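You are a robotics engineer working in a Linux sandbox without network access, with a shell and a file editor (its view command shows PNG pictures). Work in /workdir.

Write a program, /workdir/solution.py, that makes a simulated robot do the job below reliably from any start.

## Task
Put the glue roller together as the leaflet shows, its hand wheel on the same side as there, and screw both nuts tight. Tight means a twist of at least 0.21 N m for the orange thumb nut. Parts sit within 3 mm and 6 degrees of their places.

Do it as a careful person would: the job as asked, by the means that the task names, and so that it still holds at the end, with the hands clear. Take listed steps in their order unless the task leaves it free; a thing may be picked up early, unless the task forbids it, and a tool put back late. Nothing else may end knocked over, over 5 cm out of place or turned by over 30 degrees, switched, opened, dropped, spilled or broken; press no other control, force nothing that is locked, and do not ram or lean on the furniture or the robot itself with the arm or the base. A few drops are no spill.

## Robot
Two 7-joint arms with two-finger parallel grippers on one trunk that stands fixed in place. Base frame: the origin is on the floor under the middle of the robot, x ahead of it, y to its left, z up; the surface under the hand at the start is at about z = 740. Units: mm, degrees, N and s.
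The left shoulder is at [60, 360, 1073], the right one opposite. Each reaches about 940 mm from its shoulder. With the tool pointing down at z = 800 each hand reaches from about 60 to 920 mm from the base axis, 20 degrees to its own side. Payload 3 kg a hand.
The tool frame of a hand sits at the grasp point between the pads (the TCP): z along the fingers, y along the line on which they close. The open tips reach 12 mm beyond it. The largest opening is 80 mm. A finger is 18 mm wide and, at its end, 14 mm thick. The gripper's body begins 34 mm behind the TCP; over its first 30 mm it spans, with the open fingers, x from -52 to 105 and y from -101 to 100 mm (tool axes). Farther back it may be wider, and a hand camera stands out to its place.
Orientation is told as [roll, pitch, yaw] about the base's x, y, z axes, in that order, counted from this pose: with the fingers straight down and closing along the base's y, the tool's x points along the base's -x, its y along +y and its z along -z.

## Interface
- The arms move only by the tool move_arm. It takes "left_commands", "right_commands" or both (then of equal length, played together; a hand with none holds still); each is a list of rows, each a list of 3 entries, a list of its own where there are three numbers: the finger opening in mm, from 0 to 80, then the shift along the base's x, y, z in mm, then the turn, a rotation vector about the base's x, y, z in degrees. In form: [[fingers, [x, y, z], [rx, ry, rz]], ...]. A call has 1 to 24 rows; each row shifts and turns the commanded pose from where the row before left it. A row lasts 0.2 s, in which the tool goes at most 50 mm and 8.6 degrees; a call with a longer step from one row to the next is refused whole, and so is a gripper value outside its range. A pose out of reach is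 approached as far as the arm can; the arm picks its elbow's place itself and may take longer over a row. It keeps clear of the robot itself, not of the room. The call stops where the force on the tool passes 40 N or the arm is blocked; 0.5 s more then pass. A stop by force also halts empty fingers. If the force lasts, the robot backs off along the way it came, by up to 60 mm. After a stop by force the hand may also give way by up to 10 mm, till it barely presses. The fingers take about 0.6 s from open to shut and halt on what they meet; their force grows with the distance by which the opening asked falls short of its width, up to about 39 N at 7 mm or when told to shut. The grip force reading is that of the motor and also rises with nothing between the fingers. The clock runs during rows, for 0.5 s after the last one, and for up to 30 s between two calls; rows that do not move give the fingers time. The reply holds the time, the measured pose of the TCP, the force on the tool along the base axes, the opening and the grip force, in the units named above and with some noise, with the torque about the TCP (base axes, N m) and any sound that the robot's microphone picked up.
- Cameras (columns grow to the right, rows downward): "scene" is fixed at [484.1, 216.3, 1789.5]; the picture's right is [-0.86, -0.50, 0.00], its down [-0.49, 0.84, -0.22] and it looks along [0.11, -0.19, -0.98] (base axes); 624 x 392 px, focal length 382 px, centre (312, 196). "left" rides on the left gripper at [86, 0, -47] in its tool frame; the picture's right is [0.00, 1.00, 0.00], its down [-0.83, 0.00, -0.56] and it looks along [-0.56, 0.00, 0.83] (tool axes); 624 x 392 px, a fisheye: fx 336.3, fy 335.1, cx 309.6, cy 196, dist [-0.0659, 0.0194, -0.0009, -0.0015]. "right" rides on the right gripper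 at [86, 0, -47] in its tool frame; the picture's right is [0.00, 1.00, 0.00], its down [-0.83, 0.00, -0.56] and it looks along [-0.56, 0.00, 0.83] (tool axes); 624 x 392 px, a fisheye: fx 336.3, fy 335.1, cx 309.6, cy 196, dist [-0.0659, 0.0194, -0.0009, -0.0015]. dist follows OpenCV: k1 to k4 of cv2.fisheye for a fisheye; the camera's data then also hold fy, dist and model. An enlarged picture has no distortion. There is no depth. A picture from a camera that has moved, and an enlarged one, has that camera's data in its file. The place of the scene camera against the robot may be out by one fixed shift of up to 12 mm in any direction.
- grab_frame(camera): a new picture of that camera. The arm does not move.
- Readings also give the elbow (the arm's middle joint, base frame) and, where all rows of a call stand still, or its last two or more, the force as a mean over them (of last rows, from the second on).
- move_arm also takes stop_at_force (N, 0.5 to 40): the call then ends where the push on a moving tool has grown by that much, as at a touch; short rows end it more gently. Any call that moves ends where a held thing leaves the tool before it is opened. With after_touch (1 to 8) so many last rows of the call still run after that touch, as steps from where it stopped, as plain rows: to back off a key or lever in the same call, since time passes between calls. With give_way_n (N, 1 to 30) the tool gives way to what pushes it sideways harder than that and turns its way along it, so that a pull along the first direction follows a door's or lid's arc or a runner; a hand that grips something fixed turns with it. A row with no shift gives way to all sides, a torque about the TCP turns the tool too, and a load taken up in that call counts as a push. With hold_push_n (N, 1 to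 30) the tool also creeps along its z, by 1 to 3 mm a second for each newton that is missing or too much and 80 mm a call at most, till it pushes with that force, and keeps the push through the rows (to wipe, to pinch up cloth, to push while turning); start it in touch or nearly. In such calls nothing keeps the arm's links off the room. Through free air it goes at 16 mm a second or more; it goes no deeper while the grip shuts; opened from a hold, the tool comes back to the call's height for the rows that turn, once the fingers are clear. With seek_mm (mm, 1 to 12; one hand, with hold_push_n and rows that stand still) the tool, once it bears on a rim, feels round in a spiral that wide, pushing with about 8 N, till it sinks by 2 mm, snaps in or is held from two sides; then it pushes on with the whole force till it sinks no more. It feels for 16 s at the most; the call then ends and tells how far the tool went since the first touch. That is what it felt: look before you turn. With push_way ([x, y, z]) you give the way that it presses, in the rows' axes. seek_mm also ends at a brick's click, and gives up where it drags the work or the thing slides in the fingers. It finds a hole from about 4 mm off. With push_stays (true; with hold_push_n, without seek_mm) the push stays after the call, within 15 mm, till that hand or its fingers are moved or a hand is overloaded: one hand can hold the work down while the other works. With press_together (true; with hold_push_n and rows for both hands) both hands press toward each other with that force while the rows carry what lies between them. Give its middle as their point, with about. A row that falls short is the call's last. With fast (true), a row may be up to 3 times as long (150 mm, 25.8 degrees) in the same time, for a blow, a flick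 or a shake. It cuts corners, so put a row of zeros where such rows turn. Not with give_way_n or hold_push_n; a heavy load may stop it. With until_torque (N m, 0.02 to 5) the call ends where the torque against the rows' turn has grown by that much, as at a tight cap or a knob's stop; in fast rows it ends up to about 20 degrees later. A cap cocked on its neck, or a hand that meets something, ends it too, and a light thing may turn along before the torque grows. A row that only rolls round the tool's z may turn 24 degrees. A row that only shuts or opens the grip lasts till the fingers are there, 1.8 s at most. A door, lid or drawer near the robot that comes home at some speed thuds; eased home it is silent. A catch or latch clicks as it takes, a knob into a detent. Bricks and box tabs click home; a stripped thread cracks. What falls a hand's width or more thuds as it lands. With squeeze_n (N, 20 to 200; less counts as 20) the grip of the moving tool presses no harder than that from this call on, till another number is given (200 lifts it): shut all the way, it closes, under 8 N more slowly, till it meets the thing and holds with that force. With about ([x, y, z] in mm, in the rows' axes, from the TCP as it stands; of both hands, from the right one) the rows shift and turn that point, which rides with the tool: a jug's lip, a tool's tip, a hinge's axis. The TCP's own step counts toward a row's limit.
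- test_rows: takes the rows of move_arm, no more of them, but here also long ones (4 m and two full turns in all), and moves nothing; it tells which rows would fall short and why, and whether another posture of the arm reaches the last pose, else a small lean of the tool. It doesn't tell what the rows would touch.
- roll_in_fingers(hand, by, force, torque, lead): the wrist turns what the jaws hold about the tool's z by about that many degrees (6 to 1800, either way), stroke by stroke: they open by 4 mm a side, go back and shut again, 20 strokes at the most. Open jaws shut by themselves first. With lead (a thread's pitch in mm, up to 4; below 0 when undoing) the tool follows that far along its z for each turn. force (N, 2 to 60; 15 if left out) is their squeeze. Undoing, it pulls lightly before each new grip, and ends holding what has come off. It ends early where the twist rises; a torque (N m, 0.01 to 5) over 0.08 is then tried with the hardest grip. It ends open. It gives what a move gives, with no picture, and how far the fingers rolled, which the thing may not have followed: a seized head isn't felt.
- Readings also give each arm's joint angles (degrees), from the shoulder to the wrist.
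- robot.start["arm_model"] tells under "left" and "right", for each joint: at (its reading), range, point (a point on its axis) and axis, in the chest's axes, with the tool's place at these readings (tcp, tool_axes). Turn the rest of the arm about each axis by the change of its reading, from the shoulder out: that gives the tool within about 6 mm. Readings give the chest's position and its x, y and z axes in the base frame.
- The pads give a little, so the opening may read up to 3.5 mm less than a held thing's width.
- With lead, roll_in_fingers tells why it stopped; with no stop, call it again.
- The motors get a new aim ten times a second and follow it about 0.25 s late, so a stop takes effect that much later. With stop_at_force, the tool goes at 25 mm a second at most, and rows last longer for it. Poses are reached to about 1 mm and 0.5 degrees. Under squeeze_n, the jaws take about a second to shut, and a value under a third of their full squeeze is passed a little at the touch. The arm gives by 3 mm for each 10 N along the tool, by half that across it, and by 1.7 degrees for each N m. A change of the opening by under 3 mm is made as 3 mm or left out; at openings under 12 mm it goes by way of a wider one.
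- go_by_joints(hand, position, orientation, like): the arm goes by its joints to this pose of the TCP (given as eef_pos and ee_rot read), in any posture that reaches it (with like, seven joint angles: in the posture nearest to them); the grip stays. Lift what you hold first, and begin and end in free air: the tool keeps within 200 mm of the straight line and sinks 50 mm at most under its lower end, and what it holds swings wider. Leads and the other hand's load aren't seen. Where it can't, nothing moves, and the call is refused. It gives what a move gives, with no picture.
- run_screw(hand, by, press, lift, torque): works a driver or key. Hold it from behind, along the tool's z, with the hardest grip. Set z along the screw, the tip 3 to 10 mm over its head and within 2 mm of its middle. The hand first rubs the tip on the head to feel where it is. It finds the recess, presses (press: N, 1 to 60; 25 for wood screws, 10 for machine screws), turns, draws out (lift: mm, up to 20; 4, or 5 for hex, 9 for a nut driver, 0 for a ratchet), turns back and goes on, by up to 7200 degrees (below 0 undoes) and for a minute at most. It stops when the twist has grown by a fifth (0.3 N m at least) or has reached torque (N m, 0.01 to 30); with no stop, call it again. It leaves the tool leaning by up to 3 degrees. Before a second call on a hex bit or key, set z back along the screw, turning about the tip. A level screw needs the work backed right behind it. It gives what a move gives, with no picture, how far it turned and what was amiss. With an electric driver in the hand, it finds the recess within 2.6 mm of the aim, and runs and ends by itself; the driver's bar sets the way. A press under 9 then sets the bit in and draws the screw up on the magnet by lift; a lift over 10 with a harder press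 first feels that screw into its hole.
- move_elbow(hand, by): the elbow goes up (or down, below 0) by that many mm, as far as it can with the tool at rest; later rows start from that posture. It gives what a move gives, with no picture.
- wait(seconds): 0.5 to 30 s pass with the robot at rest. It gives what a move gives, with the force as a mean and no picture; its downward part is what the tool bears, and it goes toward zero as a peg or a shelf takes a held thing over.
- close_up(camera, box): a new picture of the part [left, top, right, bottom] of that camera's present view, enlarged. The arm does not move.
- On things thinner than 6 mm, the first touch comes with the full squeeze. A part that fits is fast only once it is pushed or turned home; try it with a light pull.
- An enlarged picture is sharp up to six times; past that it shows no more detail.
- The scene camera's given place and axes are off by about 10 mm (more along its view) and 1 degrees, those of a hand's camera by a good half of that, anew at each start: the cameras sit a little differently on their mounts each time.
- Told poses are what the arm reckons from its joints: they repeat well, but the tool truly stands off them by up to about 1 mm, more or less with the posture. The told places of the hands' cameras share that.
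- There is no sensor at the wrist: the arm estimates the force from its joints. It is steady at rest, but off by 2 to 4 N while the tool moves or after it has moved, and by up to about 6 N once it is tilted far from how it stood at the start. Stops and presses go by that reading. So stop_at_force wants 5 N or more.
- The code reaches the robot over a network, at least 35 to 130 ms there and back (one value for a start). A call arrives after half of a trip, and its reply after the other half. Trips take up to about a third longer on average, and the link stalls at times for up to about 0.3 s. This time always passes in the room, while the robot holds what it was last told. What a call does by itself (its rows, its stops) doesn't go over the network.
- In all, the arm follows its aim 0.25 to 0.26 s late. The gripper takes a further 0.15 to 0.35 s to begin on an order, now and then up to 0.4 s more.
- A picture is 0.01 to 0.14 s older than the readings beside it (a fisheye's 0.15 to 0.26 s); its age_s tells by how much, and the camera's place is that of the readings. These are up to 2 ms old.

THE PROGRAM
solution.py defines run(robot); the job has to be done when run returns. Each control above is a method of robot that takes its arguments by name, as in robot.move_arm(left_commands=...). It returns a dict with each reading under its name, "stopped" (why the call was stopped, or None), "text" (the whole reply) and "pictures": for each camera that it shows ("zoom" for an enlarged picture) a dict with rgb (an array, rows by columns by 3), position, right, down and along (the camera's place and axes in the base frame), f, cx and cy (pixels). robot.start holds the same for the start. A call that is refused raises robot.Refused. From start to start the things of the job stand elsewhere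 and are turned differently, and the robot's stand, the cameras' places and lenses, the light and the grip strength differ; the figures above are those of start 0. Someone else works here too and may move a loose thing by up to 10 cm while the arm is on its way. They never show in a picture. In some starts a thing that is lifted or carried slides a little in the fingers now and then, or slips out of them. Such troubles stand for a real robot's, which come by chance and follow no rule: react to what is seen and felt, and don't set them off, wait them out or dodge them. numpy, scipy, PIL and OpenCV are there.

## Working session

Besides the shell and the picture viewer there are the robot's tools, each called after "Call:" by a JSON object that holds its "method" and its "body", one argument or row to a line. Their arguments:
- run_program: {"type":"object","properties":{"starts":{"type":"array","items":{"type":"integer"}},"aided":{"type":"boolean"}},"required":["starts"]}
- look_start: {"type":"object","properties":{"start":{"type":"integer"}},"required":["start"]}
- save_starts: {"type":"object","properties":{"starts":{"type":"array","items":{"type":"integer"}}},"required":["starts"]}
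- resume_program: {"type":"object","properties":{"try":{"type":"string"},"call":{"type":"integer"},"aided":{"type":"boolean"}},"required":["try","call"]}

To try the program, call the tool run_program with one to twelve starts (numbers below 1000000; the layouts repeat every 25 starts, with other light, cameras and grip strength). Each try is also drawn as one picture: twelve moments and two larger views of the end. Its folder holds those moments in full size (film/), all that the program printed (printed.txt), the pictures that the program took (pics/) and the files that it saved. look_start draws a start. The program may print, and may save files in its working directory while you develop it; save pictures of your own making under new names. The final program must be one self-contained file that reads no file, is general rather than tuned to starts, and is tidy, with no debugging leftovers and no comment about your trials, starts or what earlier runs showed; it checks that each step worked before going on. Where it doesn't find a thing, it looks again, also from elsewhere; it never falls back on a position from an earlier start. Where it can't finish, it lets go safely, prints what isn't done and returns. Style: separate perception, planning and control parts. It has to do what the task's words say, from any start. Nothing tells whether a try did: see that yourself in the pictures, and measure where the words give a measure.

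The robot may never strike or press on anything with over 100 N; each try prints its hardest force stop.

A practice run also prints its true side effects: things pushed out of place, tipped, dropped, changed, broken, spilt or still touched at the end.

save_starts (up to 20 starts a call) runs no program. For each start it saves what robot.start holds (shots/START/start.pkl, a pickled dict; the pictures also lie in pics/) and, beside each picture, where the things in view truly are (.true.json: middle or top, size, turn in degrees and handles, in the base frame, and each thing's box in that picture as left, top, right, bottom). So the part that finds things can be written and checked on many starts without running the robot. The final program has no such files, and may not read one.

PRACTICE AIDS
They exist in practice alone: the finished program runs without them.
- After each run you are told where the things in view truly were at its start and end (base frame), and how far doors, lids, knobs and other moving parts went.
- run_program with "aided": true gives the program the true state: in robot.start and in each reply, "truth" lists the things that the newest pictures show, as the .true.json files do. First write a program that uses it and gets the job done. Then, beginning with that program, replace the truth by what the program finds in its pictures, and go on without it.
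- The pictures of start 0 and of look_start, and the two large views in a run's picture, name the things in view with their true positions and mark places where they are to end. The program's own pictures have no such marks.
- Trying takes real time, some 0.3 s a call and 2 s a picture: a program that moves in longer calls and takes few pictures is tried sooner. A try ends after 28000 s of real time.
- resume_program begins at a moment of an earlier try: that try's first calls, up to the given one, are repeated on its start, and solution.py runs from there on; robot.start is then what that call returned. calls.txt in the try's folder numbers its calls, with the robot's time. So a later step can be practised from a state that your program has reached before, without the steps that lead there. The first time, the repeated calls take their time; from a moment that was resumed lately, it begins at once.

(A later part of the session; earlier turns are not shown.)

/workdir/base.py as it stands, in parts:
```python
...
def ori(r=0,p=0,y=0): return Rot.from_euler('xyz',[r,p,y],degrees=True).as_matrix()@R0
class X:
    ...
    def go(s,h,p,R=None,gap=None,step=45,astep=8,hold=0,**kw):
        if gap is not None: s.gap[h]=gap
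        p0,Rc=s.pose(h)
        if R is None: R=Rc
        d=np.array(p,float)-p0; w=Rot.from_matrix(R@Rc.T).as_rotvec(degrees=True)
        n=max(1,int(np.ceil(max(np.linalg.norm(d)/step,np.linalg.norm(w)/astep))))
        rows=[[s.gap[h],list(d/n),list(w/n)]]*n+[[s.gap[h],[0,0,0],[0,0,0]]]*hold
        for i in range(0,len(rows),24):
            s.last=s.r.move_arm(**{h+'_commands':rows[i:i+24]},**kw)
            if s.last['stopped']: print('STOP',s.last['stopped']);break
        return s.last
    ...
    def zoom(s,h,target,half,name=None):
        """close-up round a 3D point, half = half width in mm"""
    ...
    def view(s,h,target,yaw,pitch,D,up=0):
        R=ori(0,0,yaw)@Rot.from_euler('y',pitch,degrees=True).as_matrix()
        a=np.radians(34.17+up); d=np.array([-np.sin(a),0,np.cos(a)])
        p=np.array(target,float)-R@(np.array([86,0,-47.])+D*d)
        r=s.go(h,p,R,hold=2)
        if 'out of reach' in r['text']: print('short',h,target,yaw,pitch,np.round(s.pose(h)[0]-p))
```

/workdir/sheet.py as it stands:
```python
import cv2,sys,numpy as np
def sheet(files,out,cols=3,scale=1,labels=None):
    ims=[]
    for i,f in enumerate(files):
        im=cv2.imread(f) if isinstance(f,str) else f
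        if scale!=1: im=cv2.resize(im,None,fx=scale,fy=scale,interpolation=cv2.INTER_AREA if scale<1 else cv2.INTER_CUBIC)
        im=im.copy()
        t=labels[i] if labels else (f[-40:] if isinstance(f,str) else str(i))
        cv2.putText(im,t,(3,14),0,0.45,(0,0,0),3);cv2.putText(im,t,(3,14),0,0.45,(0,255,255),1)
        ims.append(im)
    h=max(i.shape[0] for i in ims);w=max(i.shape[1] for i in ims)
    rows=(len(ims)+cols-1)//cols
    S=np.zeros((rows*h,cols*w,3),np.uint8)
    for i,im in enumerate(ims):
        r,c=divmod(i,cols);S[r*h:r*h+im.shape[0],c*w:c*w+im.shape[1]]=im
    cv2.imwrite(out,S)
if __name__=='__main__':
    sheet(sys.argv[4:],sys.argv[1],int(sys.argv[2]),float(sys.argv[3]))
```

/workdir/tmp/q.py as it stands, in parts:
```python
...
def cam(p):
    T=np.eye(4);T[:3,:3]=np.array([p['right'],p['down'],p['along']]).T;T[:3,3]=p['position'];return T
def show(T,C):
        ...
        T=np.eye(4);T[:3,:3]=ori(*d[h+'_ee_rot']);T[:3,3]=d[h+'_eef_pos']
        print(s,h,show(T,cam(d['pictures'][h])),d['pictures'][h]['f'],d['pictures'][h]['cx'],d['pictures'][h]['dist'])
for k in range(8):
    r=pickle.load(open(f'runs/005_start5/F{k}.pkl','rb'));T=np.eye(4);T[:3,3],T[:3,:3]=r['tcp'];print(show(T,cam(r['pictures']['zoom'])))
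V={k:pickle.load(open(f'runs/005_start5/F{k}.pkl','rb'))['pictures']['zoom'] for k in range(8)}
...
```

```bash
mkdir -p /workdir/src; cd /workdir; cat > src/00_geometry.py <<'E'
"""Assemble the glue roller: find each part by fitting its shape to the hand cameras' pictures,
plan a grasp that suits both the pick and the fit, put the part in, and check it."""
import itertools

import cv2
import numpy as np
from scipy.spatial import ConvexHull
from scipy.spatial.transform import Rotation

# ======================================================================================
# Geometry: poses are 4 x 4 matrices, lengths are in mm and angles in degrees
# ======================================================================================
EX, EY, EZ = np.eye(3)


def pose(position=(0, 0, 0), rotation=None):
    result = np.eye(4)
    result[:3, 3] = position
    if rotation is not None:
        result[:3, :3] = rotation
    return result


def shift(x=0.0, y=0.0, z=0.0):
    return pose((x, y, z))


def turn(axis, angle=1.0):
    return pose(rotation=Rotation.from_rotvec(np.asarray(axis, float) * angle, degrees=True).as_matrix())


def turn_about(point, axis, angle=1.0):
    return pose(point) @ turn(axis, angle) @ pose(-np.asarray(point, float))


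def inverse(transform):
    back = transform[:3, :3].T
    return pose(-back @ transform[:3, 3], back)


def apply(transform, points):
    return np.asarray(points, float) @ transform[:3, :3].T + transform[:3, 3]


def unit(vectors):
    vectors = np.asarray(vectors, float)
    return vectors / np.maximum(np.linalg.norm(vectors, axis=-1, keepdims=True), 1e-12)


def rotation_vector(transform):
    return Rotation.from_matrix(transform[:3, :3]).as_rotvec(degrees=True)


def angle_between(a, b):
    return float(np.degrees(np.arccos(np.clip(unit(a) @ unit(b), -1, 1))))


def difference(a, b):
    """Distance and angle between two poses."""
    return (float(np.linalg.norm(a[:3, 3] - b[:3, 3])),
            float(np.linalg.norm(rotation_vector(inverse(a) @ b))))


def heading(transform):
    return float(np.degrees(np.arctan2(transform[1, 0], transform[0, 0])))


def wrap(angle, period=360.0):
    return (angle + period / 2) % period - period / 2


def nudge(step):
    """Pose for a small shift (mm) and turn (radians)."""
    return pose(step[:3], Rotation.from_rotvec(step[3:]).as_matrix())


def align(a, b):
    """Smallest turn that takes direction a to direction b."""
    axis = np.cross(a, b)
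    if np.linalg.norm(axis) < 1e-9:
        axis = np.cross(a, EX if abs(unit(a)[0]) < 0.9 else EY)
    return turn(unit(axis), angle_between(a, b))


def blend(a, b, share):
    """Pose on the straight way from a to b."""
    result = turn(rotation_vector(b @ inverse(a)), share) @ a
    result[:3, 3] = a[:3, 3] + share * (b[:3, 3] - a[:3, 3])
    return result


def arc(centre, radius, start, end, count):
    angles = np.radians(np.linspace(start, end, count))
    return [(centre[0] + radius * np.cos(a), centre[1] + radius * np.sin(a)) for a in angles]


def circle(centre, radius, count=32):
    return arc(centre, radius, 0, 360, count + 1)[:-1]


def rectangle(x0, x1, y0, y1, radius=0.0):
    if not radius:
        return [(x0, y0), (x1, y0), (x1, y1), (x0, y1)]
    corners = [(x0 + radius, y0 + radius), (x1 - radius, y0 + radius),
               (x1 - radius, y1 - radius), (x0 + radius, y1 - radius)]
    return [p for k, c in enumerate(corners) for p in arc(c, radius, 180 + 90 * k, 270 + 90 * k, 6)]


ALONG_X = pose(rotation=np.array([EY, EZ, EX]).T)


class Solids:
    """A union of convex bodies, each given by the points that span it."""

    def __init__(self, bodies):
        self.bodies = [np.asarray(body, float) for body in bodies]
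        planes = [np.unique(ConvexHull(body).equations.round(5), axis=0) for body in self.bodies]
        self.starts = np.cumsum([0] + [len(p) for p in planes[:-1]])
        self.planes = np.vstack(planes).astype(np.float32)
        self.corners = np.vstack(self.bodies)
        self.low, self.high = self.corners.min(0), self.corners.max(0)

    def heights(self, points):
        return self.planes[:, :3] @ np.asarray(points, np.float32).T + self.planes[:, 3:]

    def distance(self, points):
        """Lower bound of each point's distance, negative inside."""
        return np.maximum.reduceat(self.heights(points), self.starts).min(0)

    def hides(self, points, eye, skin=0.25):
        """Whether the line from each point to the eye runs through a body."""
        near = self.heights(points) + skin
        rate = self.heights(eye[None]) + skin - near
        rate[np.abs(rate) < 1e-6] = 1e-6
        meet = -near / rate
        enter = np.maximum.reduceat(np.where(rate < 0, meet, 0), self.starts)
        leave = np.minimum.reduceat(np.where(rate > 0, meet, 1), self.starts)
        return (np.maximum(enter, 0) < np.minimum(leave, 1)).any(0)


class Shape:
    """A rigid thing: points on its edges for fitting it to pictures, and solids for what it fills."""

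    def __init__(self, spacing):
        self.spacing = spacing
        self._edges, self._bodies = [], []

    def edge(self, a, b, face_a, face_b, place=np.eye(4)):
        a, b = apply(place, a), apply(place, b)
        faces = unit([face_a, face_b]) @ place[:3, :3].T
        length = np.linalg.norm(b - a)
        count = max(1, int(round(round(length + 0.137) / self.spacing)))
        sharp = faces[0] @ faces[1] < np.cos(np.radians(28))
        for share in (np.arange(count) + 0.5) / count:
            self._edges.append(np.r_[a + share * (b - a), (b - a) / length, faces.ravel(), sharp,
                                     min(length / count / self.spacing, 1.0)])

    def body(self, points, place=np.eye(4)):
        self._bodies.append(apply(place, points))

    def block(self, outline, low, high, place=np.eye(4)):
        self.body([(x, y, z) for x, y in outline for z in (low, high)], place)

    def walls(self, outline, low, high, place=np.eye(4), rims=(True, True)):
        """Edges of an extruded outline: counter-clockwise round matter, clockwise round a hole."""
        outline = np.asarray(outline, float)
        sides = np.roll(outline, -1, 0) - outline
        faces = np.c_[sides[:, 1], -sides[:, 0], np.zeros(len(sides))]
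        for k, (corner, side) in enumerate(zip(outline, sides)):
            self.edge((*corner, low), (*corner, high), faces[k - 1], faces[k], place)
            for z, cap, wanted in zip((low, high), (-EZ, EZ), rims):
                if wanted:
                    self.edge((*corner, z), (*(corner + side), z), faces[k], cap, place)

    def rim(self, outline, z, cap, place=np.eye(4)):
        """An outline that shows whenever the face that it lies in does."""
        for a, b in zip(outline, np.roll(outline, -1, 0)):
            self.edge((*a, z), (*b, z), cap, cap, place)
            self._mark_sharp()

    def _mark_sharp(self):
        for row in reversed(self._edges):
            if row[12] or (row[6:9] != row[9:12]).any():
                break
            row[12] = True

    def prism(self, outline, low, high, place=np.eye(4), rims=(True, True)):
        self.walls(outline, low, high, place, rims)
        self.block(outline, low, high, place)

    def lathe(self, profile, place=np.eye(4), count=32, rims=(True, True)):
        """A convex turned body from (radius, z) pairs with rising z."""
        profile = np.asarray(profile, float)
        steps = np.diff(profile, axis=0)
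        slopes = [(0, -1)] + [(dz, -dr) for dr, dz in steps] + [(0, 1)]
        wanted = [rims[0]] + [True] * (len(profile) - 2) + [rims[1]]

        def at(pair, k):
            angle = 2 * np.pi * k / count
            return pair[0] * np.cos(angle), pair[0] * np.sin(angle), pair[1]

        for k in range(count):
            for i, ring in enumerate(profile):
                if wanted[i]:
                    self.edge(at(ring, k), at(ring, k + 1), at(slopes[i], k + 0.5),
                              at(slopes[i + 1], k + 0.5), place)
                if i:
                    self.edge(at(profile[i - 1], k), at(ring, k), at(slopes[i], k - 0.5),
                              at(slopes[i], k + 0.5), place)
        self.body([at(ring, k * count / 16) for ring in profile for k in range(16)], place)

    def finish(self):
        table = np.array(self._edges)
        self.points, self.tangents, self.face_a, self.face_b = np.split(table[:, :12], 4, axis=1)
        self.sharp, self.weights = table[:, 12] > 0, table[:, 13]
        self.solids = Solids(self._bodies)
        self.centre = (self.solids.low + self.solids.high) / 2
        self.radius = float(np.linalg.norm(self.solids.corners - self.centre, axis=1).max())
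        return self

    def facing(self, eye):
        """Indices of the edge points that an eye at this place can see, and which are outlines."""
        sight = eye - self.points
        front_a, front_b = (self.face_a * sight).sum(1) > 0, (self.face_b * sight).sum(1) > 0
        index = np.flatnonzero((front_a != front_b) | (self.sharp & front_a))
        index = index[~self.solids.hides(self.points[index], eye)]
        return index, (front_a != front_b)[index]
E
cat > dims.py <<'E'
# development: parametric shapes for measuring
exec(open('/workdir/src/00_geometry.py').read())
def frame(L=100,y0=-88.7,y1=51.3,t=8,ux=72.8,uw=6,yi=13,yo=29,sad=28,top=112,py=21,pr=3,pt=120,st=128,px=42,pyy=-58,pR=6,ph=64,ppt=72,lx=28.6,ly=32.5,ll=6,lw=1.5,lh=4,ex=57,el=12,pr2=3,pr3=3,ch=1.5,chr_=1):
    s=Shape(3)
    s.prism(rectangle(-L,L,y0,y1),0,t)
    for g in(-1,1):
        s.walls([(-yo,t),(yo,t),(yo,top),(yi,top),(yi,sad),(-yi,sad),(-yi,top),(-yo,top)],g*ux-uw,g*ux+uw,ALONG_X)
        s.block(rectangle(-yo,yo,t,sad),g*ux-uw,g*ux+uw,ALONG_X)
        s.block(rectangle(-yo,-yi,t,top),g*ux-uw,g*ux+uw,ALONG_X)
        s.block(rectangle(yi,yo,t,top),g*ux-uw,g*ux+uw,ALONG_X)
        s.lathe([(pr,top),(pr,pt-ch),(pr-chr_,pt)],shift(g*ux,-py),24)
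        s.lathe([(pr2,top),(pr2,st-ch),(pr2-chr_,st)],shift(g*ux,py),24)
        s.lathe([(pR,t),(pR,ph)],shift(g*px,pyy))
        s.lathe([(pr3,ph),(pr3,ppt-ch),(pr3-chr_,ppt)],shift(g*px,pyy),24)
        for q in(-1,1): s.prism(rectangle(g*lx-ll,g*lx+ll,q*ly-lw,q*ly+lw),t,t+lh)
        s.prism(rectangle(g*ex-lw,g*ex+lw,-el,el),t,t+lh)
    return s.finish()
def bearing(h,top,bot,w=18,t=9.5,ti=6.5,c=12.5,r=5.3,dz=0.):
    s=Shape(1.5)
    def prof(w):
        a=np.degrees(np.arcsin(dz/r))
        o=[(-w,-h/2)]+(arc((0,-h/2-dz),r,180-a,a,11) if bot else [])+[(w,-h/2),(w,h/2)]+(arc((0,h/2+dz),r,-a,-180+a,11) if top else [])+[(-w,h/2)]
        return o
    for lo,hi,ww,rims in((-t,-ti,w,(1,1)),(ti,t,w,(1,1)),(-ti,ti,c,(0,0))):
        s.walls(prof(ww),lo,hi,ALONG_X,rims)
        s.block(rectangle(-ww,-r,-h/2,h/2),lo,hi,ALONG_X);s.block(rectangle(r,ww,-h/2,h/2),lo,hi,ALONG_X)
        s.block(rectangle(-ww,ww,-h/2+(r if bot else 0),h/2-(r if top else 0)),lo,hi,ALONG_X)
    return s.finish()
def bronze(h=18,w=18,t=9.5,ti=6.5,c=12.5,r=5.3,dz=0.3): return bearing(h,1,0,w,t,ti,c,r,dz)
def nylon(h=43,w=18,t=9.5,ti=6.5,c=12.5,r=5.3,dz=0.3): return bearing(h,1,1,w,t,ti,c,r,dz)
def cap(h=17,w=18,t=9.5,ti=6.5,c=12.5,r=5.3,dz=0.3): return bearing(h,0,1,w,t,ti,c,r,dz)
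def bar(w=9,l=30,h=4,y=21,r=3.6,rc=2):
    s=Shape(1.5);s.prism(rectangle(-w,w,-l,l,rc),-h,h)
    for g in(-1,1):s.rim(circle((0,g*y),r,20),h,EZ)
    return s.finish()
def table(l=56,w=26,t=8,x=42,r=3.6,rc=3,f0=-32,f1=-22,fw=23,h=24):
    s=Shape(2.5);s.prism(rectangle(-l,l,-w,w,rc),0,t);s.prism(rectangle(f0,f1,-fw,fw),t,h)
    for g in(-1,1):s.rim(circle((g*x,0),r,20),t,EZ)
    return s.finish()
def nut(R=15,r=13.8,h=17,hh=5,hr=8,hole=3.3,rm=14.3):
    s=Shape(1.5)
    o=[((R,rm,r,rm)[k%4]*np.cos(k*np.pi/24),(R,rm,r,rm)[k%4]*np.sin(k*np.pi/24)) for k in range(48)]
    s.walls(o,hh,h);s.block(circle((0,0),r,12),hh,h);s.lathe([(hr,0),(hr,hh)],rims=(1,0));s.rim(circle((0,0),hole,20),h,EZ)
    return s.finish()
def trough(l=54,w=29,h=30,t=2.5,rc=5,ri=3):
    s=Shape(2.5);s.walls(rectangle(-l,l,-w,w,rc),0,h);s.rim(rectangle(-l+t,l-t,-w+t,w-t,ri),h,EZ)
    for g in(-1,1):
        s.block(rectangle(-l+2,l-2,g*w,g*(w-t)),0,h);s.block(rectangle(g*l,g*(l-t),-w+2,w-2),0,h)
    s.block(rectangle(-l+2,l-2,-w+2,w-2),0,2)
    return s.finish()
def rubber(R=18,l=45,r1=7,l1=62,r2=5,l2=86):
    s=Shape(2.5);s.lathe([(R,-l),(R,l)],ALONG_X,48)
    for P in(ALONG_X,turn(EZ,180)@ALONG_X):
        s.lathe([(r1,l),(r1,l1)],P);s.lathe([(r2,l1),(r2,l2)],P)
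    return s.finish()
def steel(R=22,l=45,r1=7,l1=62,r2=5,l2=86,h0=94,hr=9,w0=100,w1=112,W=25,b=2):
    s=Shape(2.5);s.lathe([(R,-l),(R,l)],ALONG_X,48)
    for P,e in((ALONG_X,h0),(turn(EZ,180)@ALONG_X,l2)):
        s.lathe([(r1,l),(r1,l1)],P);s.lathe([(r2,l1),(r2,e)],P)
    s.lathe([(hr,h0),(hr,w0)],ALONG_X);s.lathe([(W-b,w0),(W,w0+b),(W,w1-b),(W-b,w1)],ALONG_X,48)
    return s.finish()
E
cat > meas.py <<'E'
import pickle,inspect,sys
from dims import *
from sheet import sheet
np.set_printoptions(precision=2,suppress=True,linewidth=170)
class V:
    def __init__(s,f):
        p=pickle.load(open(f,'rb'))['pictures']['zoom'];s.rgb=p['rgb'];s.f,s.c=p['f'],np.array([p['cx'],p['cy']])
        s.T=pose(p['position'],Rotation.from_matrix(np.array([p['right'],p['down'],p['along']]).T).as_matrix())
        g=cv2.GaussianBlur(100*np.log(s.rgb.astype(np.float32)+30),(0,0),1.0)
        s.gx=cv2.Sobel(g,-1,1,0,scale=1/8);s.gy=cv2.Sobel(g,-1,0,1,scale=1/8)
    def proj(s,q):return s.f*q[:,:2]/q[:,2:]+s.c
    def match(s,uv,n,sig):
        R=int(2.5*sig)+2;st=np.arange(-R,R+1)
        P=(uv[:,None]+st[None,:,None]*n[:,None]).astype(np.float32)
        gx=cv2.remap(s.gx,P,None,cv2.INTER_LINEAR);gy=cv2.remap(s.gy,P,None,cv2.INTER_LINEAR)
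        nx,ny=n[:,0,None,None],n[:,1,None,None]
        ac=np.linalg.norm(gx*nx+gy*ny,axis=2);al=np.linalg.norm(gy*nx-gx*ny,axis=2)
        m=ac[:,1:-1];pk=(m>=ac[:,:-2])&(m>ac[:,2:]);g=np.maximum(m-1.5*al[:,1:-1],0)
        sc=pk*g*g/(g*g+16)*(1+.15*np.log1p(g))*np.exp(-st[1:-1]**2/(2*sig*sig))
        b=sc.argmax(1);i=np.arange(len(b));a0,a1,a2=ac[i,b],ac[i,b+1],ac[i,b+2]
        return st[b+1]+np.clip(.5*(a2-a0)/np.maximum(2*a1-a0-a2,1e-6),-.5,.5),sc[i,b]
def fit(items,X,freeX,sigs=(8,5,3,2,1.5,1.5),vsig=(.3,.001),free=True):
    """items: dict(fn,par,T,views,fix). per view pose slack vsig"""
    for it in items:
        it.setdefault('par',{k:v.default for k,v in inspect.signature(it['fn']).parameters.items()});it.setdefault('D',[np.zeros(6) for v in it['views']])
    for sig in sigs:
      for rep in range(2):
        n=6;
        for it in items:
            it['keys']=[k for k in it['par'] if k not in it.get('fix',()) and free and sig<=5];it['o']=n;n+=6+len(it['keys'])+6*len(it['views'])
        H=np.zeros((n,n));b=np.zeros(n);H[range(6),range(6)]+=np.r_[[.01]*3,[1e3]*3] if freeX else 1e14
        for it in items:
            s=it['fn'](**it['par']);dP=[]
            for k in it['keys']:
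                s2=it['fn'](**{**it['par'],k:it['par'][k]+1e-4});dP.append((s2.points-s.points)/1e-4 if len(s2.points)==len(s.points) else s.points*0)
            o=it['o'];nk=len(dP);it['s']=s;it['sc']=[]
            for j in range(6):H[o+j,o+j]+=1 if j<3 else 100
            for j in range(nk):H[o+6+j,o+6+j]+=30
            for vi,v in enumerate(it['views']):
                C=inverse(v.T@X@nudge(it['D'][vi]))@it['T'];idx,_=s.facing(inverse(C)[:3,3])
                q=apply(C,s.points[idx]);uv=v.proj(q);ok=(uv>4).all(1)&(uv<619).all(1);idx,q,uv=idx[ok],q[ok],uv[ok]
                t=unit(v.proj(q+.01*s.tangents[idx]@C[:3,:3].T)-uv);nn=np.c_[-t[:,1],t[:,0]]
                d,w=v.match(uv,nn,sig);it['sc'].append(np.average(w,weights=s.weights[idx]));w=w*s.weights[idx]/(1+(d/sig*1.5)**2)
                G=v.f/q[:,2:]*np.c_[nn,-(nn*q[:,:2]).sum(1)/q[:,2]];Go=G@C[:3,:3]
                J=np.zeros((len(d),n));J[:,:6]=-np.c_[G,np.cross(q,G)];J[:,o:o+6]=np.c_[Go,np.cross(s.points[idx],Go)]
                for j in range(nk):J[:,o+6+j]=(Go*dP[j][idx]).sum(1)
                ov=o+6+nk+6*vi;J[:,ov:ov+6]=J[:,:6]
                H+=J.T@(J*w[:,None]);b+=J.T@(w*d)
                pr=10*np.r_[[vsig[0]**-2]*3,[vsig[1]**-2]*3];H[range(ov,ov+6),range(ov,ov+6)]+=pr;b[ov:ov+6]-=pr*it['D'][vi]
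        x=np.linalg.solve(H,b);X=X@nudge(x[:6])
        for it in items:
            o=it['o'];it['T']=it['T']@nudge(x[o:o+6]);nk=len(it['keys'])
            for j,k in enumerate(it['keys']):it['par'][k]+=x[o+6+j]
            for vi in range(len(it['views'])):it['D'][vi]+=x[o+6+nk+6*vi:o+12+nk+6*vi]
    return X
def report(it):
    print(it['fn'].__name__,it['T'][:3,3],Rotation.from_matrix(it['T'][:3,:3]).as_euler('xyz',degrees=True),np.array(it['sc']),'\n   ',' '.join(f'{k}={v:.2f}' for k,v in it['par'].items()))
def draw(it,X,vi,z=1):
    v=it['views'][vi];s=it['s'];C=inverse(v.T@X@nudge(it['D'][vi]))@it['T'];idx,_=s.facing(inverse(C)[:3,3])
    im=cv2.resize(v.rgb[:,:,::-1],None,fx=z,fy=z,interpolation=cv2.INTER_CUBIC)
    for u in v.proj(apply(C,s.points[idx])):cv2.circle(im,tuple(int(a) for a in ((u+.5)*z-.5)*16),12,(255,255,0),-1,cv2.LINE_AA,4)
    return im[::-1,::-1]
E
cat > tmp/m1.py <<'E'
from meas import *
it=dict(fn=frame,T=shift(740,-16,740)@turn(EZ,-114)@shift(0,18.7),views=[V(f'runs/005_start5/F{k}.pkl') for k in range(8)],fix=['L','chr_','ch'])
X=shift(.26,2.1,-5)@turn([-.69,-.25,-.33])
X=fit([it],X,True,(8,6,5,4,3,2,1.5,1.5));report(it);print(X[:3,3],rotation_vector(X));print(np.array(it['D'])*[1,1,1,57,57,57])
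sheet([draw(it,X,k,1.5) for k in(1,7)],'tmp/a.png',2);pickle.dump((X,it['par']),open('tmp/XL.pkl','wb'))
E
PYTHONPATH=. python3 tmp/m1.py
```

```text
Traceback (most recent call last):
  File "/workdir/tmp/m1.py", line 1, in <module>
    from meas import *
  File "/workdir/meas.py", line 2, in <module>
    from dims import *
  File "/workdir/dims.py", line 2, in <module>
    exec(open('/workdir/src/00_geometry.py').read())
    ~~~~^^^^^^^^^^^^^^^^^^^^^^^^^^^^^^^^^^^^^^^^^^^^
  File "<string>", line 5, in <module>
ModuleNotFoundError: No module named 'cv2'
```

View /workdir/tmp/a.png

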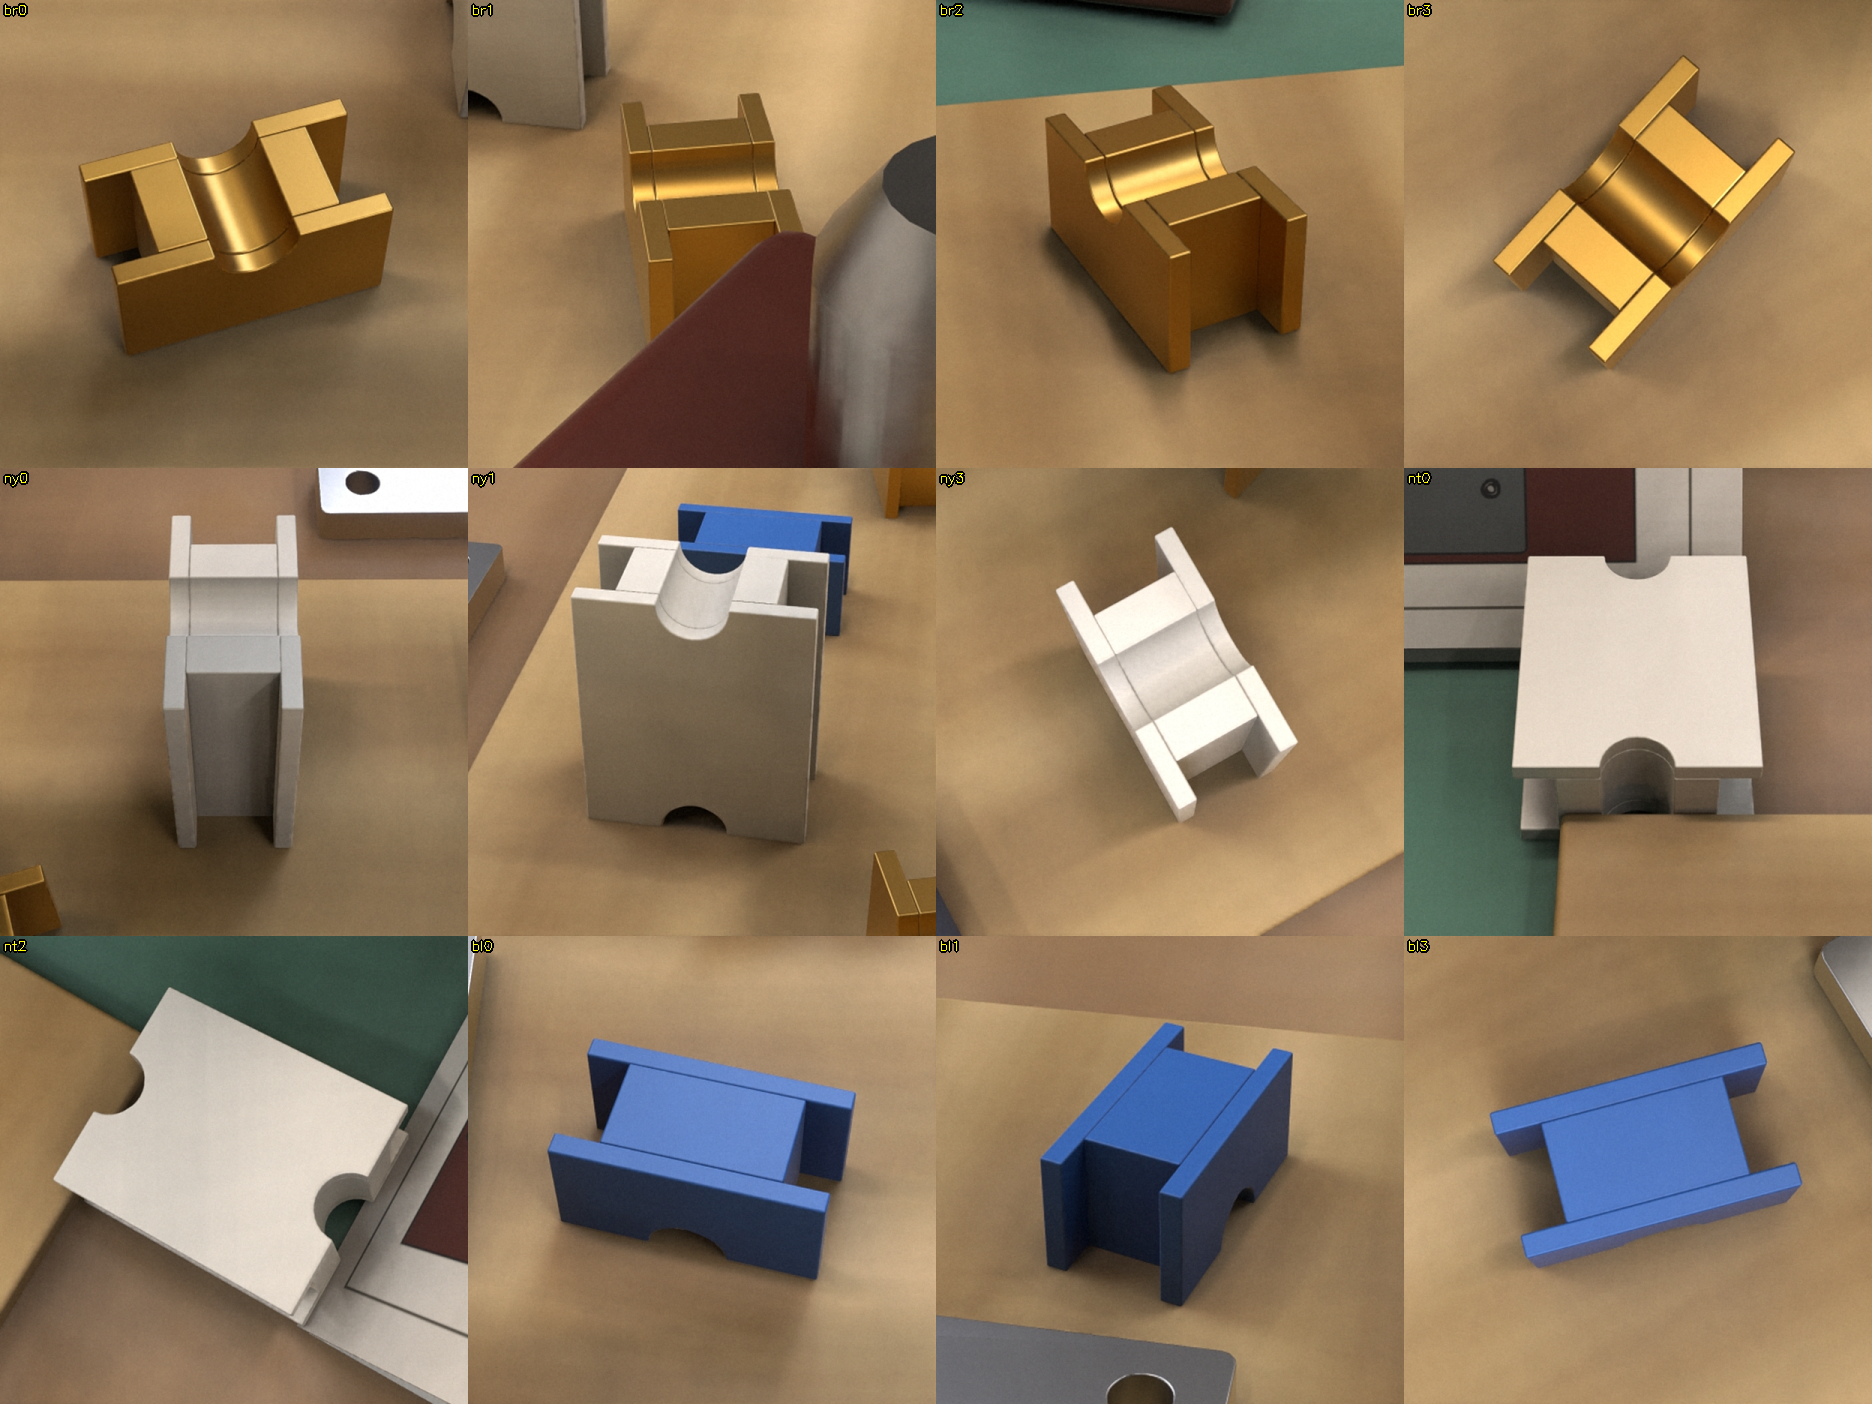

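```bash
cd /workdir; echo $PYTHONPATH; cat > py <<'E'
#!/bin/bash
PYTHONPATH=/workdir:$PYTHONPATH OMP_NUM_THREADS=1 OPENBLAS_NUM_THREADS=1 exec python3 "$@"
E
chmod +x py; time ./py tmp/m1.py
```

```text
frame [757.42 -23.53 739.41] [   0.09    0.06 -114.25] [1.12 1.11 1.11 1.09 1.12 1.05 1.05 1.12] 
    L=100.00 y0=-87.91 y1=51.69 t=10.09 ux=72.64 uw=5.79 yi=13.07 yo=28.30 sad=34.07 top=113.98 py=20.70 pr=2.91 pt=121.70 st=129.97 px=42.42 pyy=-58.59 pR=6.01 ph=66.23 ppt=73.87 lx=28.25 ly=32.29 ll=5.67 lw=1.59 lh=3.61 ex=57.43 el=11.83 pr2=2.91 pr3=2.91 ch=1.50 chr_=1.00
[ 0.88  3.34 -3.61] [-0.43 -0.39 -0.09]
[[-0.07 -0.08 -0.08  0.01 -0.03 -0.  ]
 [ 0.02  0.05  0.06 -0.   -0.01 -0.01]
 [-0.09 -0.01  0.01  0.   -0.    0.  ]
 [-0.12 -0.08  0.19  0.01  0.    0.01]
 [-0.07  0.05 -0.14 -0.02 -0.01 -0.02]
 [ 0.07  0.18  0.   -0.04  0.02  0.01]
 [ 0.04 -0.    0.05  0.02 -0.01  0.02]
 [ 0.21 -0.11 -0.09  0.02  0.04 -0.  ]]
real	0m25.628s
user	0m24.972s
sys	0m0.190s
```

View /workdir/tmp/a.png

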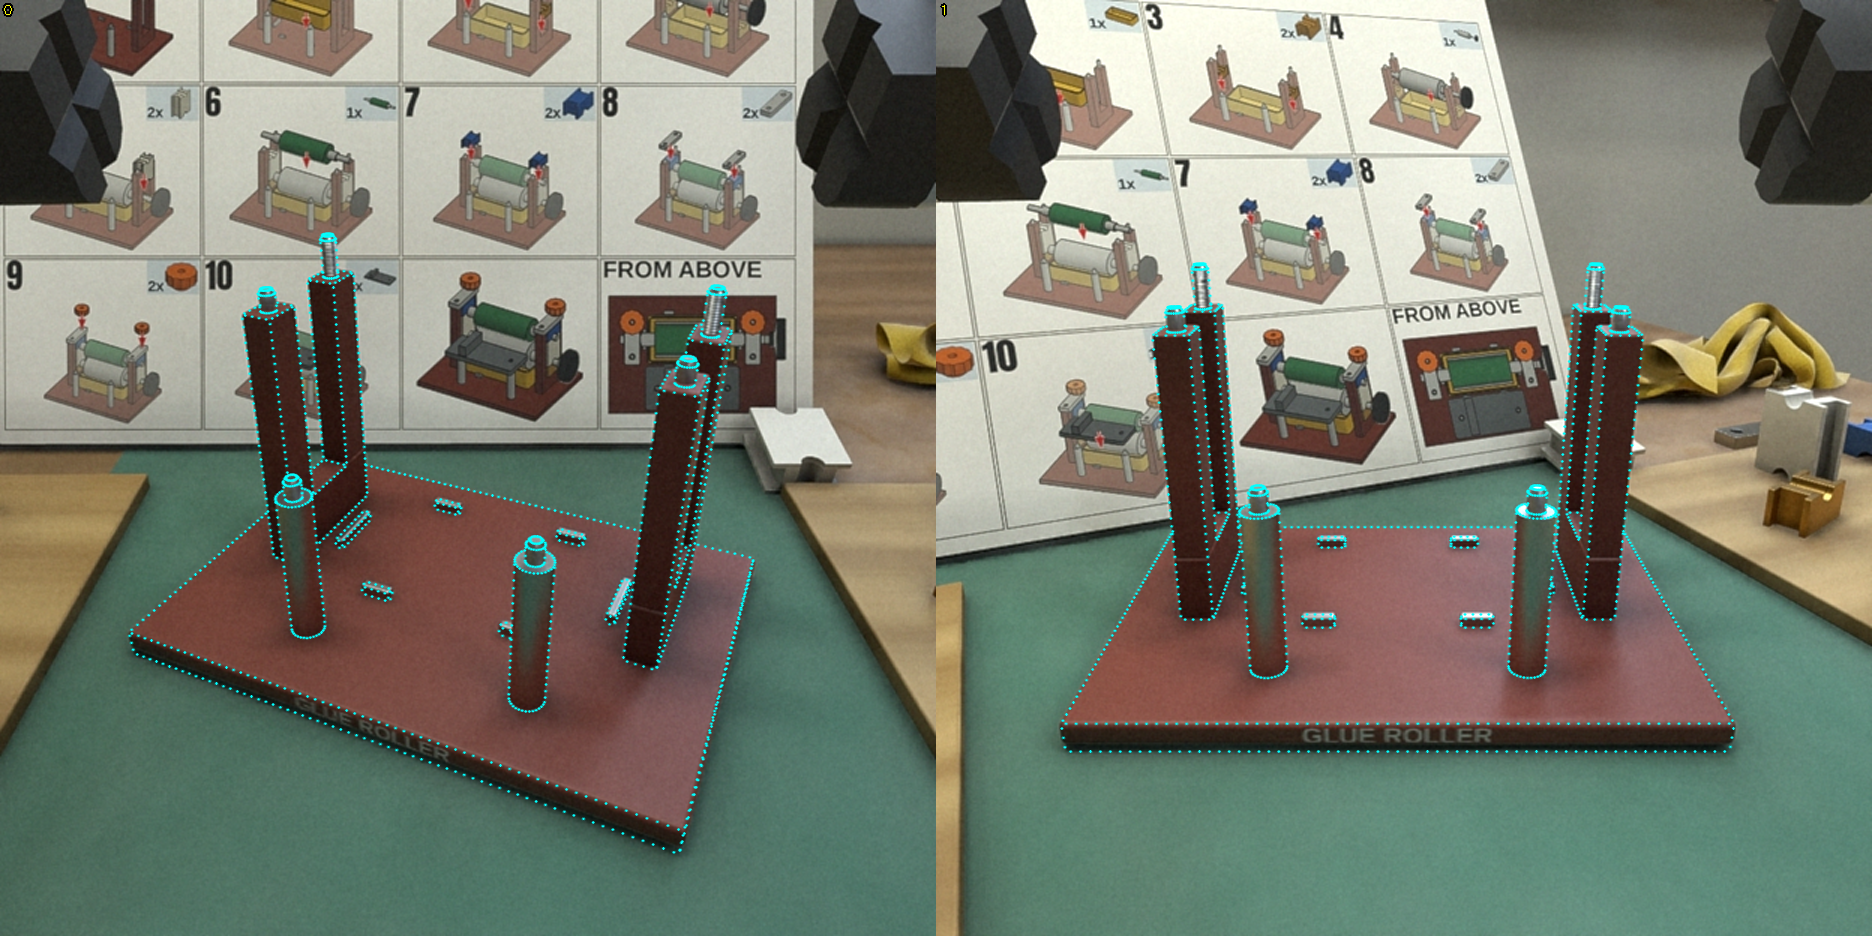

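```bash
cd /workdir; cat > tmp/m2.py <<'E'
from meas import *
d='runs/006_start5/'
def VV(n,ks):return [V(f'{d}{n}{k}.pkl') for k in ks]
def P(c,y):return pose(c)@turn(EZ,y)
its=[dict(fn=bronze,T=P([738,-218,757],-162),views=VV('br',[0,2,3,4])),
dict(fn=nylon,T=P([781,-261,769.5],-90),views=VV('ny',[0,1,2,3,4])),
dict(fn=cap,T=P([681,-366,756.5],165),views=VV('bl',[0,1,2,3,4])),
dict(fn=bar,T=P([698,-322,752],-90),views=VV('bar',[0,1,2,3])),
dict(fn=table,T=P([618,-263,748],2),views=VV('ft',[0,1,2,3,4])),
dict(fn=nut,T=P([623,-341,748],89),views=VV('nut',[0,1,2,3,4]))]
# coarse camera from the nut's hole
from scipy.optimize import least_squares
obs=[]
for it,col in((its[5],'o'),(its[2],'b')):
  for v in it['views']:
    r=v.rgb.astype(int);m=((r[...,0]-r[...,1]>60)&(r[...,0]>1.55*r[...,1])) if col=='o' else (r[...,2]>1.5*r[...,0])
    n,l,st,c=cv2.connectedComponentsWithStats(m.astype(np.uint8));k=1+np.argmax(st[1:,4]-100*np.linalg.norm(c[1:]-312,axis=1))
    obs.append((v,apply(it['T'],[0,0,10.5 if col=='o' else 0]),st[k,:2]+st[k,2:4]/2))
s=least_squares(lambda x:np.r_[np.concatenate([v.proj(apply(inverse(v.T@nudge(x)),p[None]))[0]-u for v,p,u in obs]),x[2]*3,x[3:]*500],np.zeros(6),loss='soft_l1',f_scale=5);print(s.x,s.fun)
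X=nudge(s.x)
X=fit(its[3:5],X,True,(20,14,10,7),free=False)
X=fit(its,X,True,(20,14,10,7,5,4,3,2,2,1.5))
for it in its:report(it)
print(X[:3,3],rotation_vector(X))
sheet([draw(it,X,k) for it,k in zip(its,(1,1,1,1,1,4))],'tmp/a.png',3)
E
time ./py tmp/m2.py
```

```text
[ 0.42 -1.34  0.16  0.    0.    0.  ] [ -6.72   3.27   0.87  -6.32  -2.76 -11.98  12.25  -3.64  -3.46  -3.71  -6.55   1.75 -16.62   1.54   6.71   9.3    7.55   1.08  10.51  11.74   0.48   0.12   0.47   0.04]
bronze [ 737.82 -217.35  757.12] [  -0.13    0.11 -162.12] [1.18 1.01 0.97 1.03] 
    h=17.93 w=17.99 t=9.50 ti=6.75 c=11.95 r=5.47 dz=0.07
nylon [ 781.68 -260.66  769.6 ] [  0.01   0.08 -90.47] [0.98 1.05 0.99 1.07 0.98] 
    h=42.90 w=17.99 t=9.61 ti=6.65 c=12.03 r=5.45 dz=0.00
cap [ 681.93 -365.8   756.66] [ -0.1    0.12 164.87] [1.18 1.15 1.05 1.22 1.12] 
    h=17.09 w=17.96 t=9.59 ti=6.63 c=12.01 r=5.52 dz=0.17
bar [ 698.18 -322.03  751.8 ] [  0.03   0.21 -90.45] [1.41 1.13 1.19 1.27] 
    w=8.95 l=30.10 h=3.84 y=20.59 r=3.67 rc=1.95
table [ 618.64 -262.35  747.94] [ 0.12 -0.    2.12] [0.98 1.26 1.22 1.04 1.17] 
    l=56.09 w=25.99 t=7.73 x=42.16 r=3.60 rc=2.96 f0=-32.99 f1=-21.23 fw=23.83 h=23.66
nut [ 623.05 -340.23  748.21] [-0.02 -0.1  89.34] [1.15 0.99 0.93 0.99 1.14] 
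    R=15.05 r=13.87 h=16.99 hh=5.98 hr=8.08 hole=3.40 rm=14.39
[ 0.11 -0.5  -1.89] [0.06 0.22 0.22]
real	0m12.358s
user	0m10.798s
sys	0m0.489s
```

View /workdir/tmp/a.png

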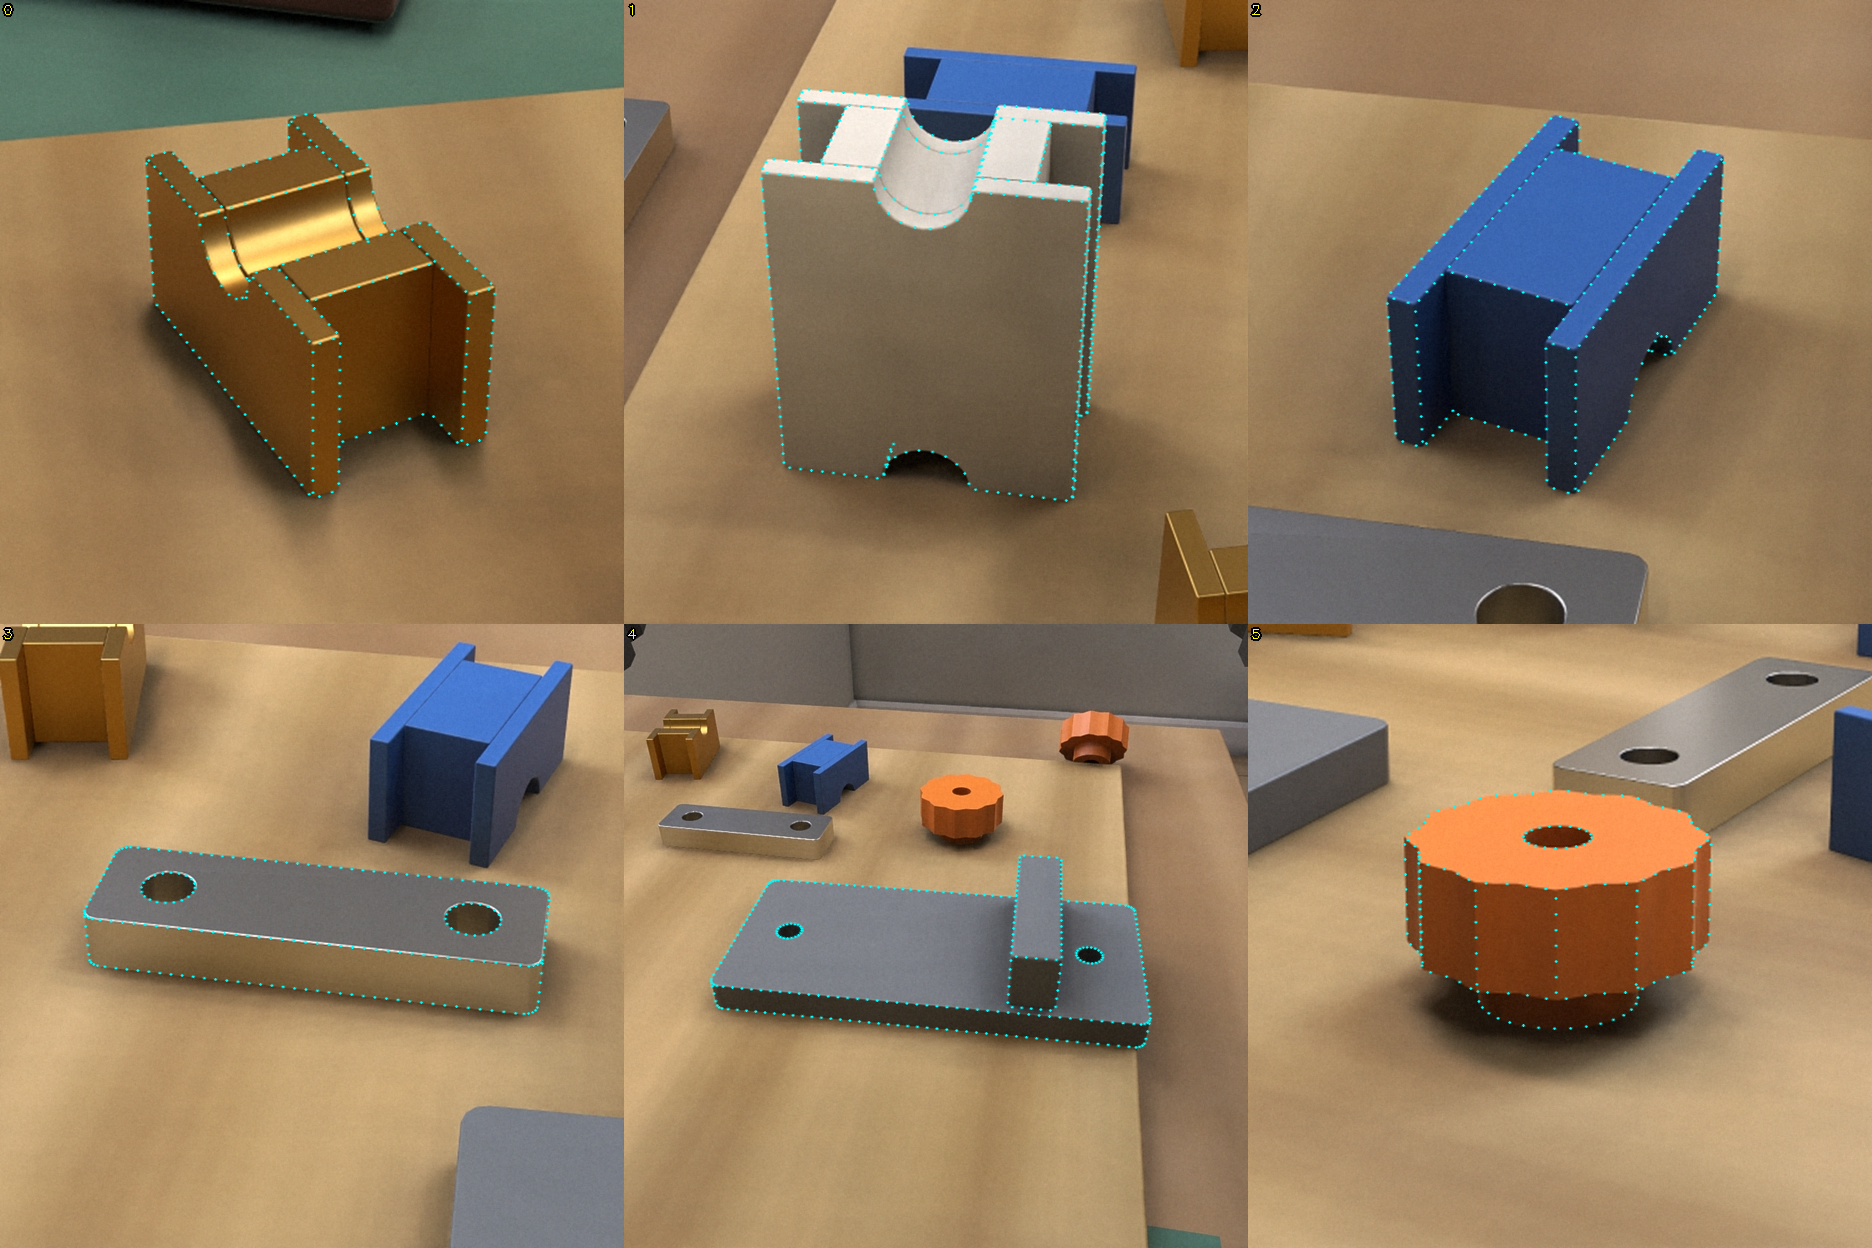

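```bash
cd /workdir; sed -i "s|        if 'out of reach' in r\['text'\]: print('short',h,target,yaw,pitch,np.round(s.pose(h)\[0\]-p))|        pass|" base.py; python3 - <<'E'
s=open('/workdir/base.py').read()
s=s.replace("            if s.last['stopped']: print","            for l in s.last['text'].split('\\n'):\n                if 'reach' in l or 'short' in l: print(np.round(p),l,s.last[h+'_joint angles'])\n            if s.last['stopped']: print")
open('/workdir/base.py','w').write(s)
E
cat > ex4.py <<'E'
def run(robot):
    x=X(robot)
    np.set_printoptions(precision=2,suppress=True)
    # hand geometry
    x.go('right',[620,-150,980],ori(0,0,0),gap=40,hold=3)
    x.view('left',[620,-150,1020],-90,-56,330,0)
    for k,(g,yaw) in enumerate([(40,0),(40,45),(40,90),(0,90),(40,135),(40,180),(40,-90)]):
        x.go('right',[620,-150,980],ori(0,0,yaw),gap=g,hold=4)
        x.zoom('left',[620,-150,1030],125,f'H{k}')
        if k in(0,2,3,6):x.zoom('left',[620,-150,995],40,f'G{k}')
        pickle.dump(x.pose('right'),open(f'Gpose{k}.pkl','wb'))
    x.go('right',[600,-350,1000],ori(),gap=80)
    x.go('left',[650,100,1000],ori())
    for i in range(3):
        r=robot.wait(seconds=.5);p=robot.grab_frame(camera='left')['pictures']['left'];print(r['left_eef_pos'],r['left_ee_rot'],r['left_contact_force'],p['position'],p['along']*1000)
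    for d in ([.3,0,0],[.3,0,0],[0,.5,0],[0,0,-1],[0,0,0],[-5,0,0],[0,0,0],[0,40,0],[0,0,0],[0,0,0]):
        r=robot.move_arm(left_commands=[[80,d,[0,0,0]]]);p=robot.close_up(camera='left',box=[200,100,300,200])['pictures']['zoom'];print(d,r['time'],r['left_eef_pos'],r['left_ee_rot'],r['left_contact_force'],p['position'])
    x.last=r
    Rz=Rot.from_euler('z',-114,degrees=True).as_matrix();O=np.array([757.4,-23.5,740])
    k=0
    for tgt,half,views in [([0,-15,50],125,[(0,0,260),(-90,0,450),(-170,15,260),(40,0,400)]),([-72,0,110],36,[(-24,-15,170),(-114,-15,170),(30,0,170),(-160,10,150)]),([72,0,110],36,[(-24,-15,170),(-114,0,170)]),([-50,-30,30],50,[(-24,0,240),(-100,0,240),(-160,20,230)])]:
        c=O+Rz@tgt
        for yaw,pitch,D in views:
            x.view('left',c,yaw,pitch,D);x.zoom('left',c,half,f'F{k}');k+=1
    print(robot.test_rows(left_commands=[[80,[300,0,0],[0,0,0]]]))
E
cat base.py ex4.py > solution.py
```

```text
(no output)
```

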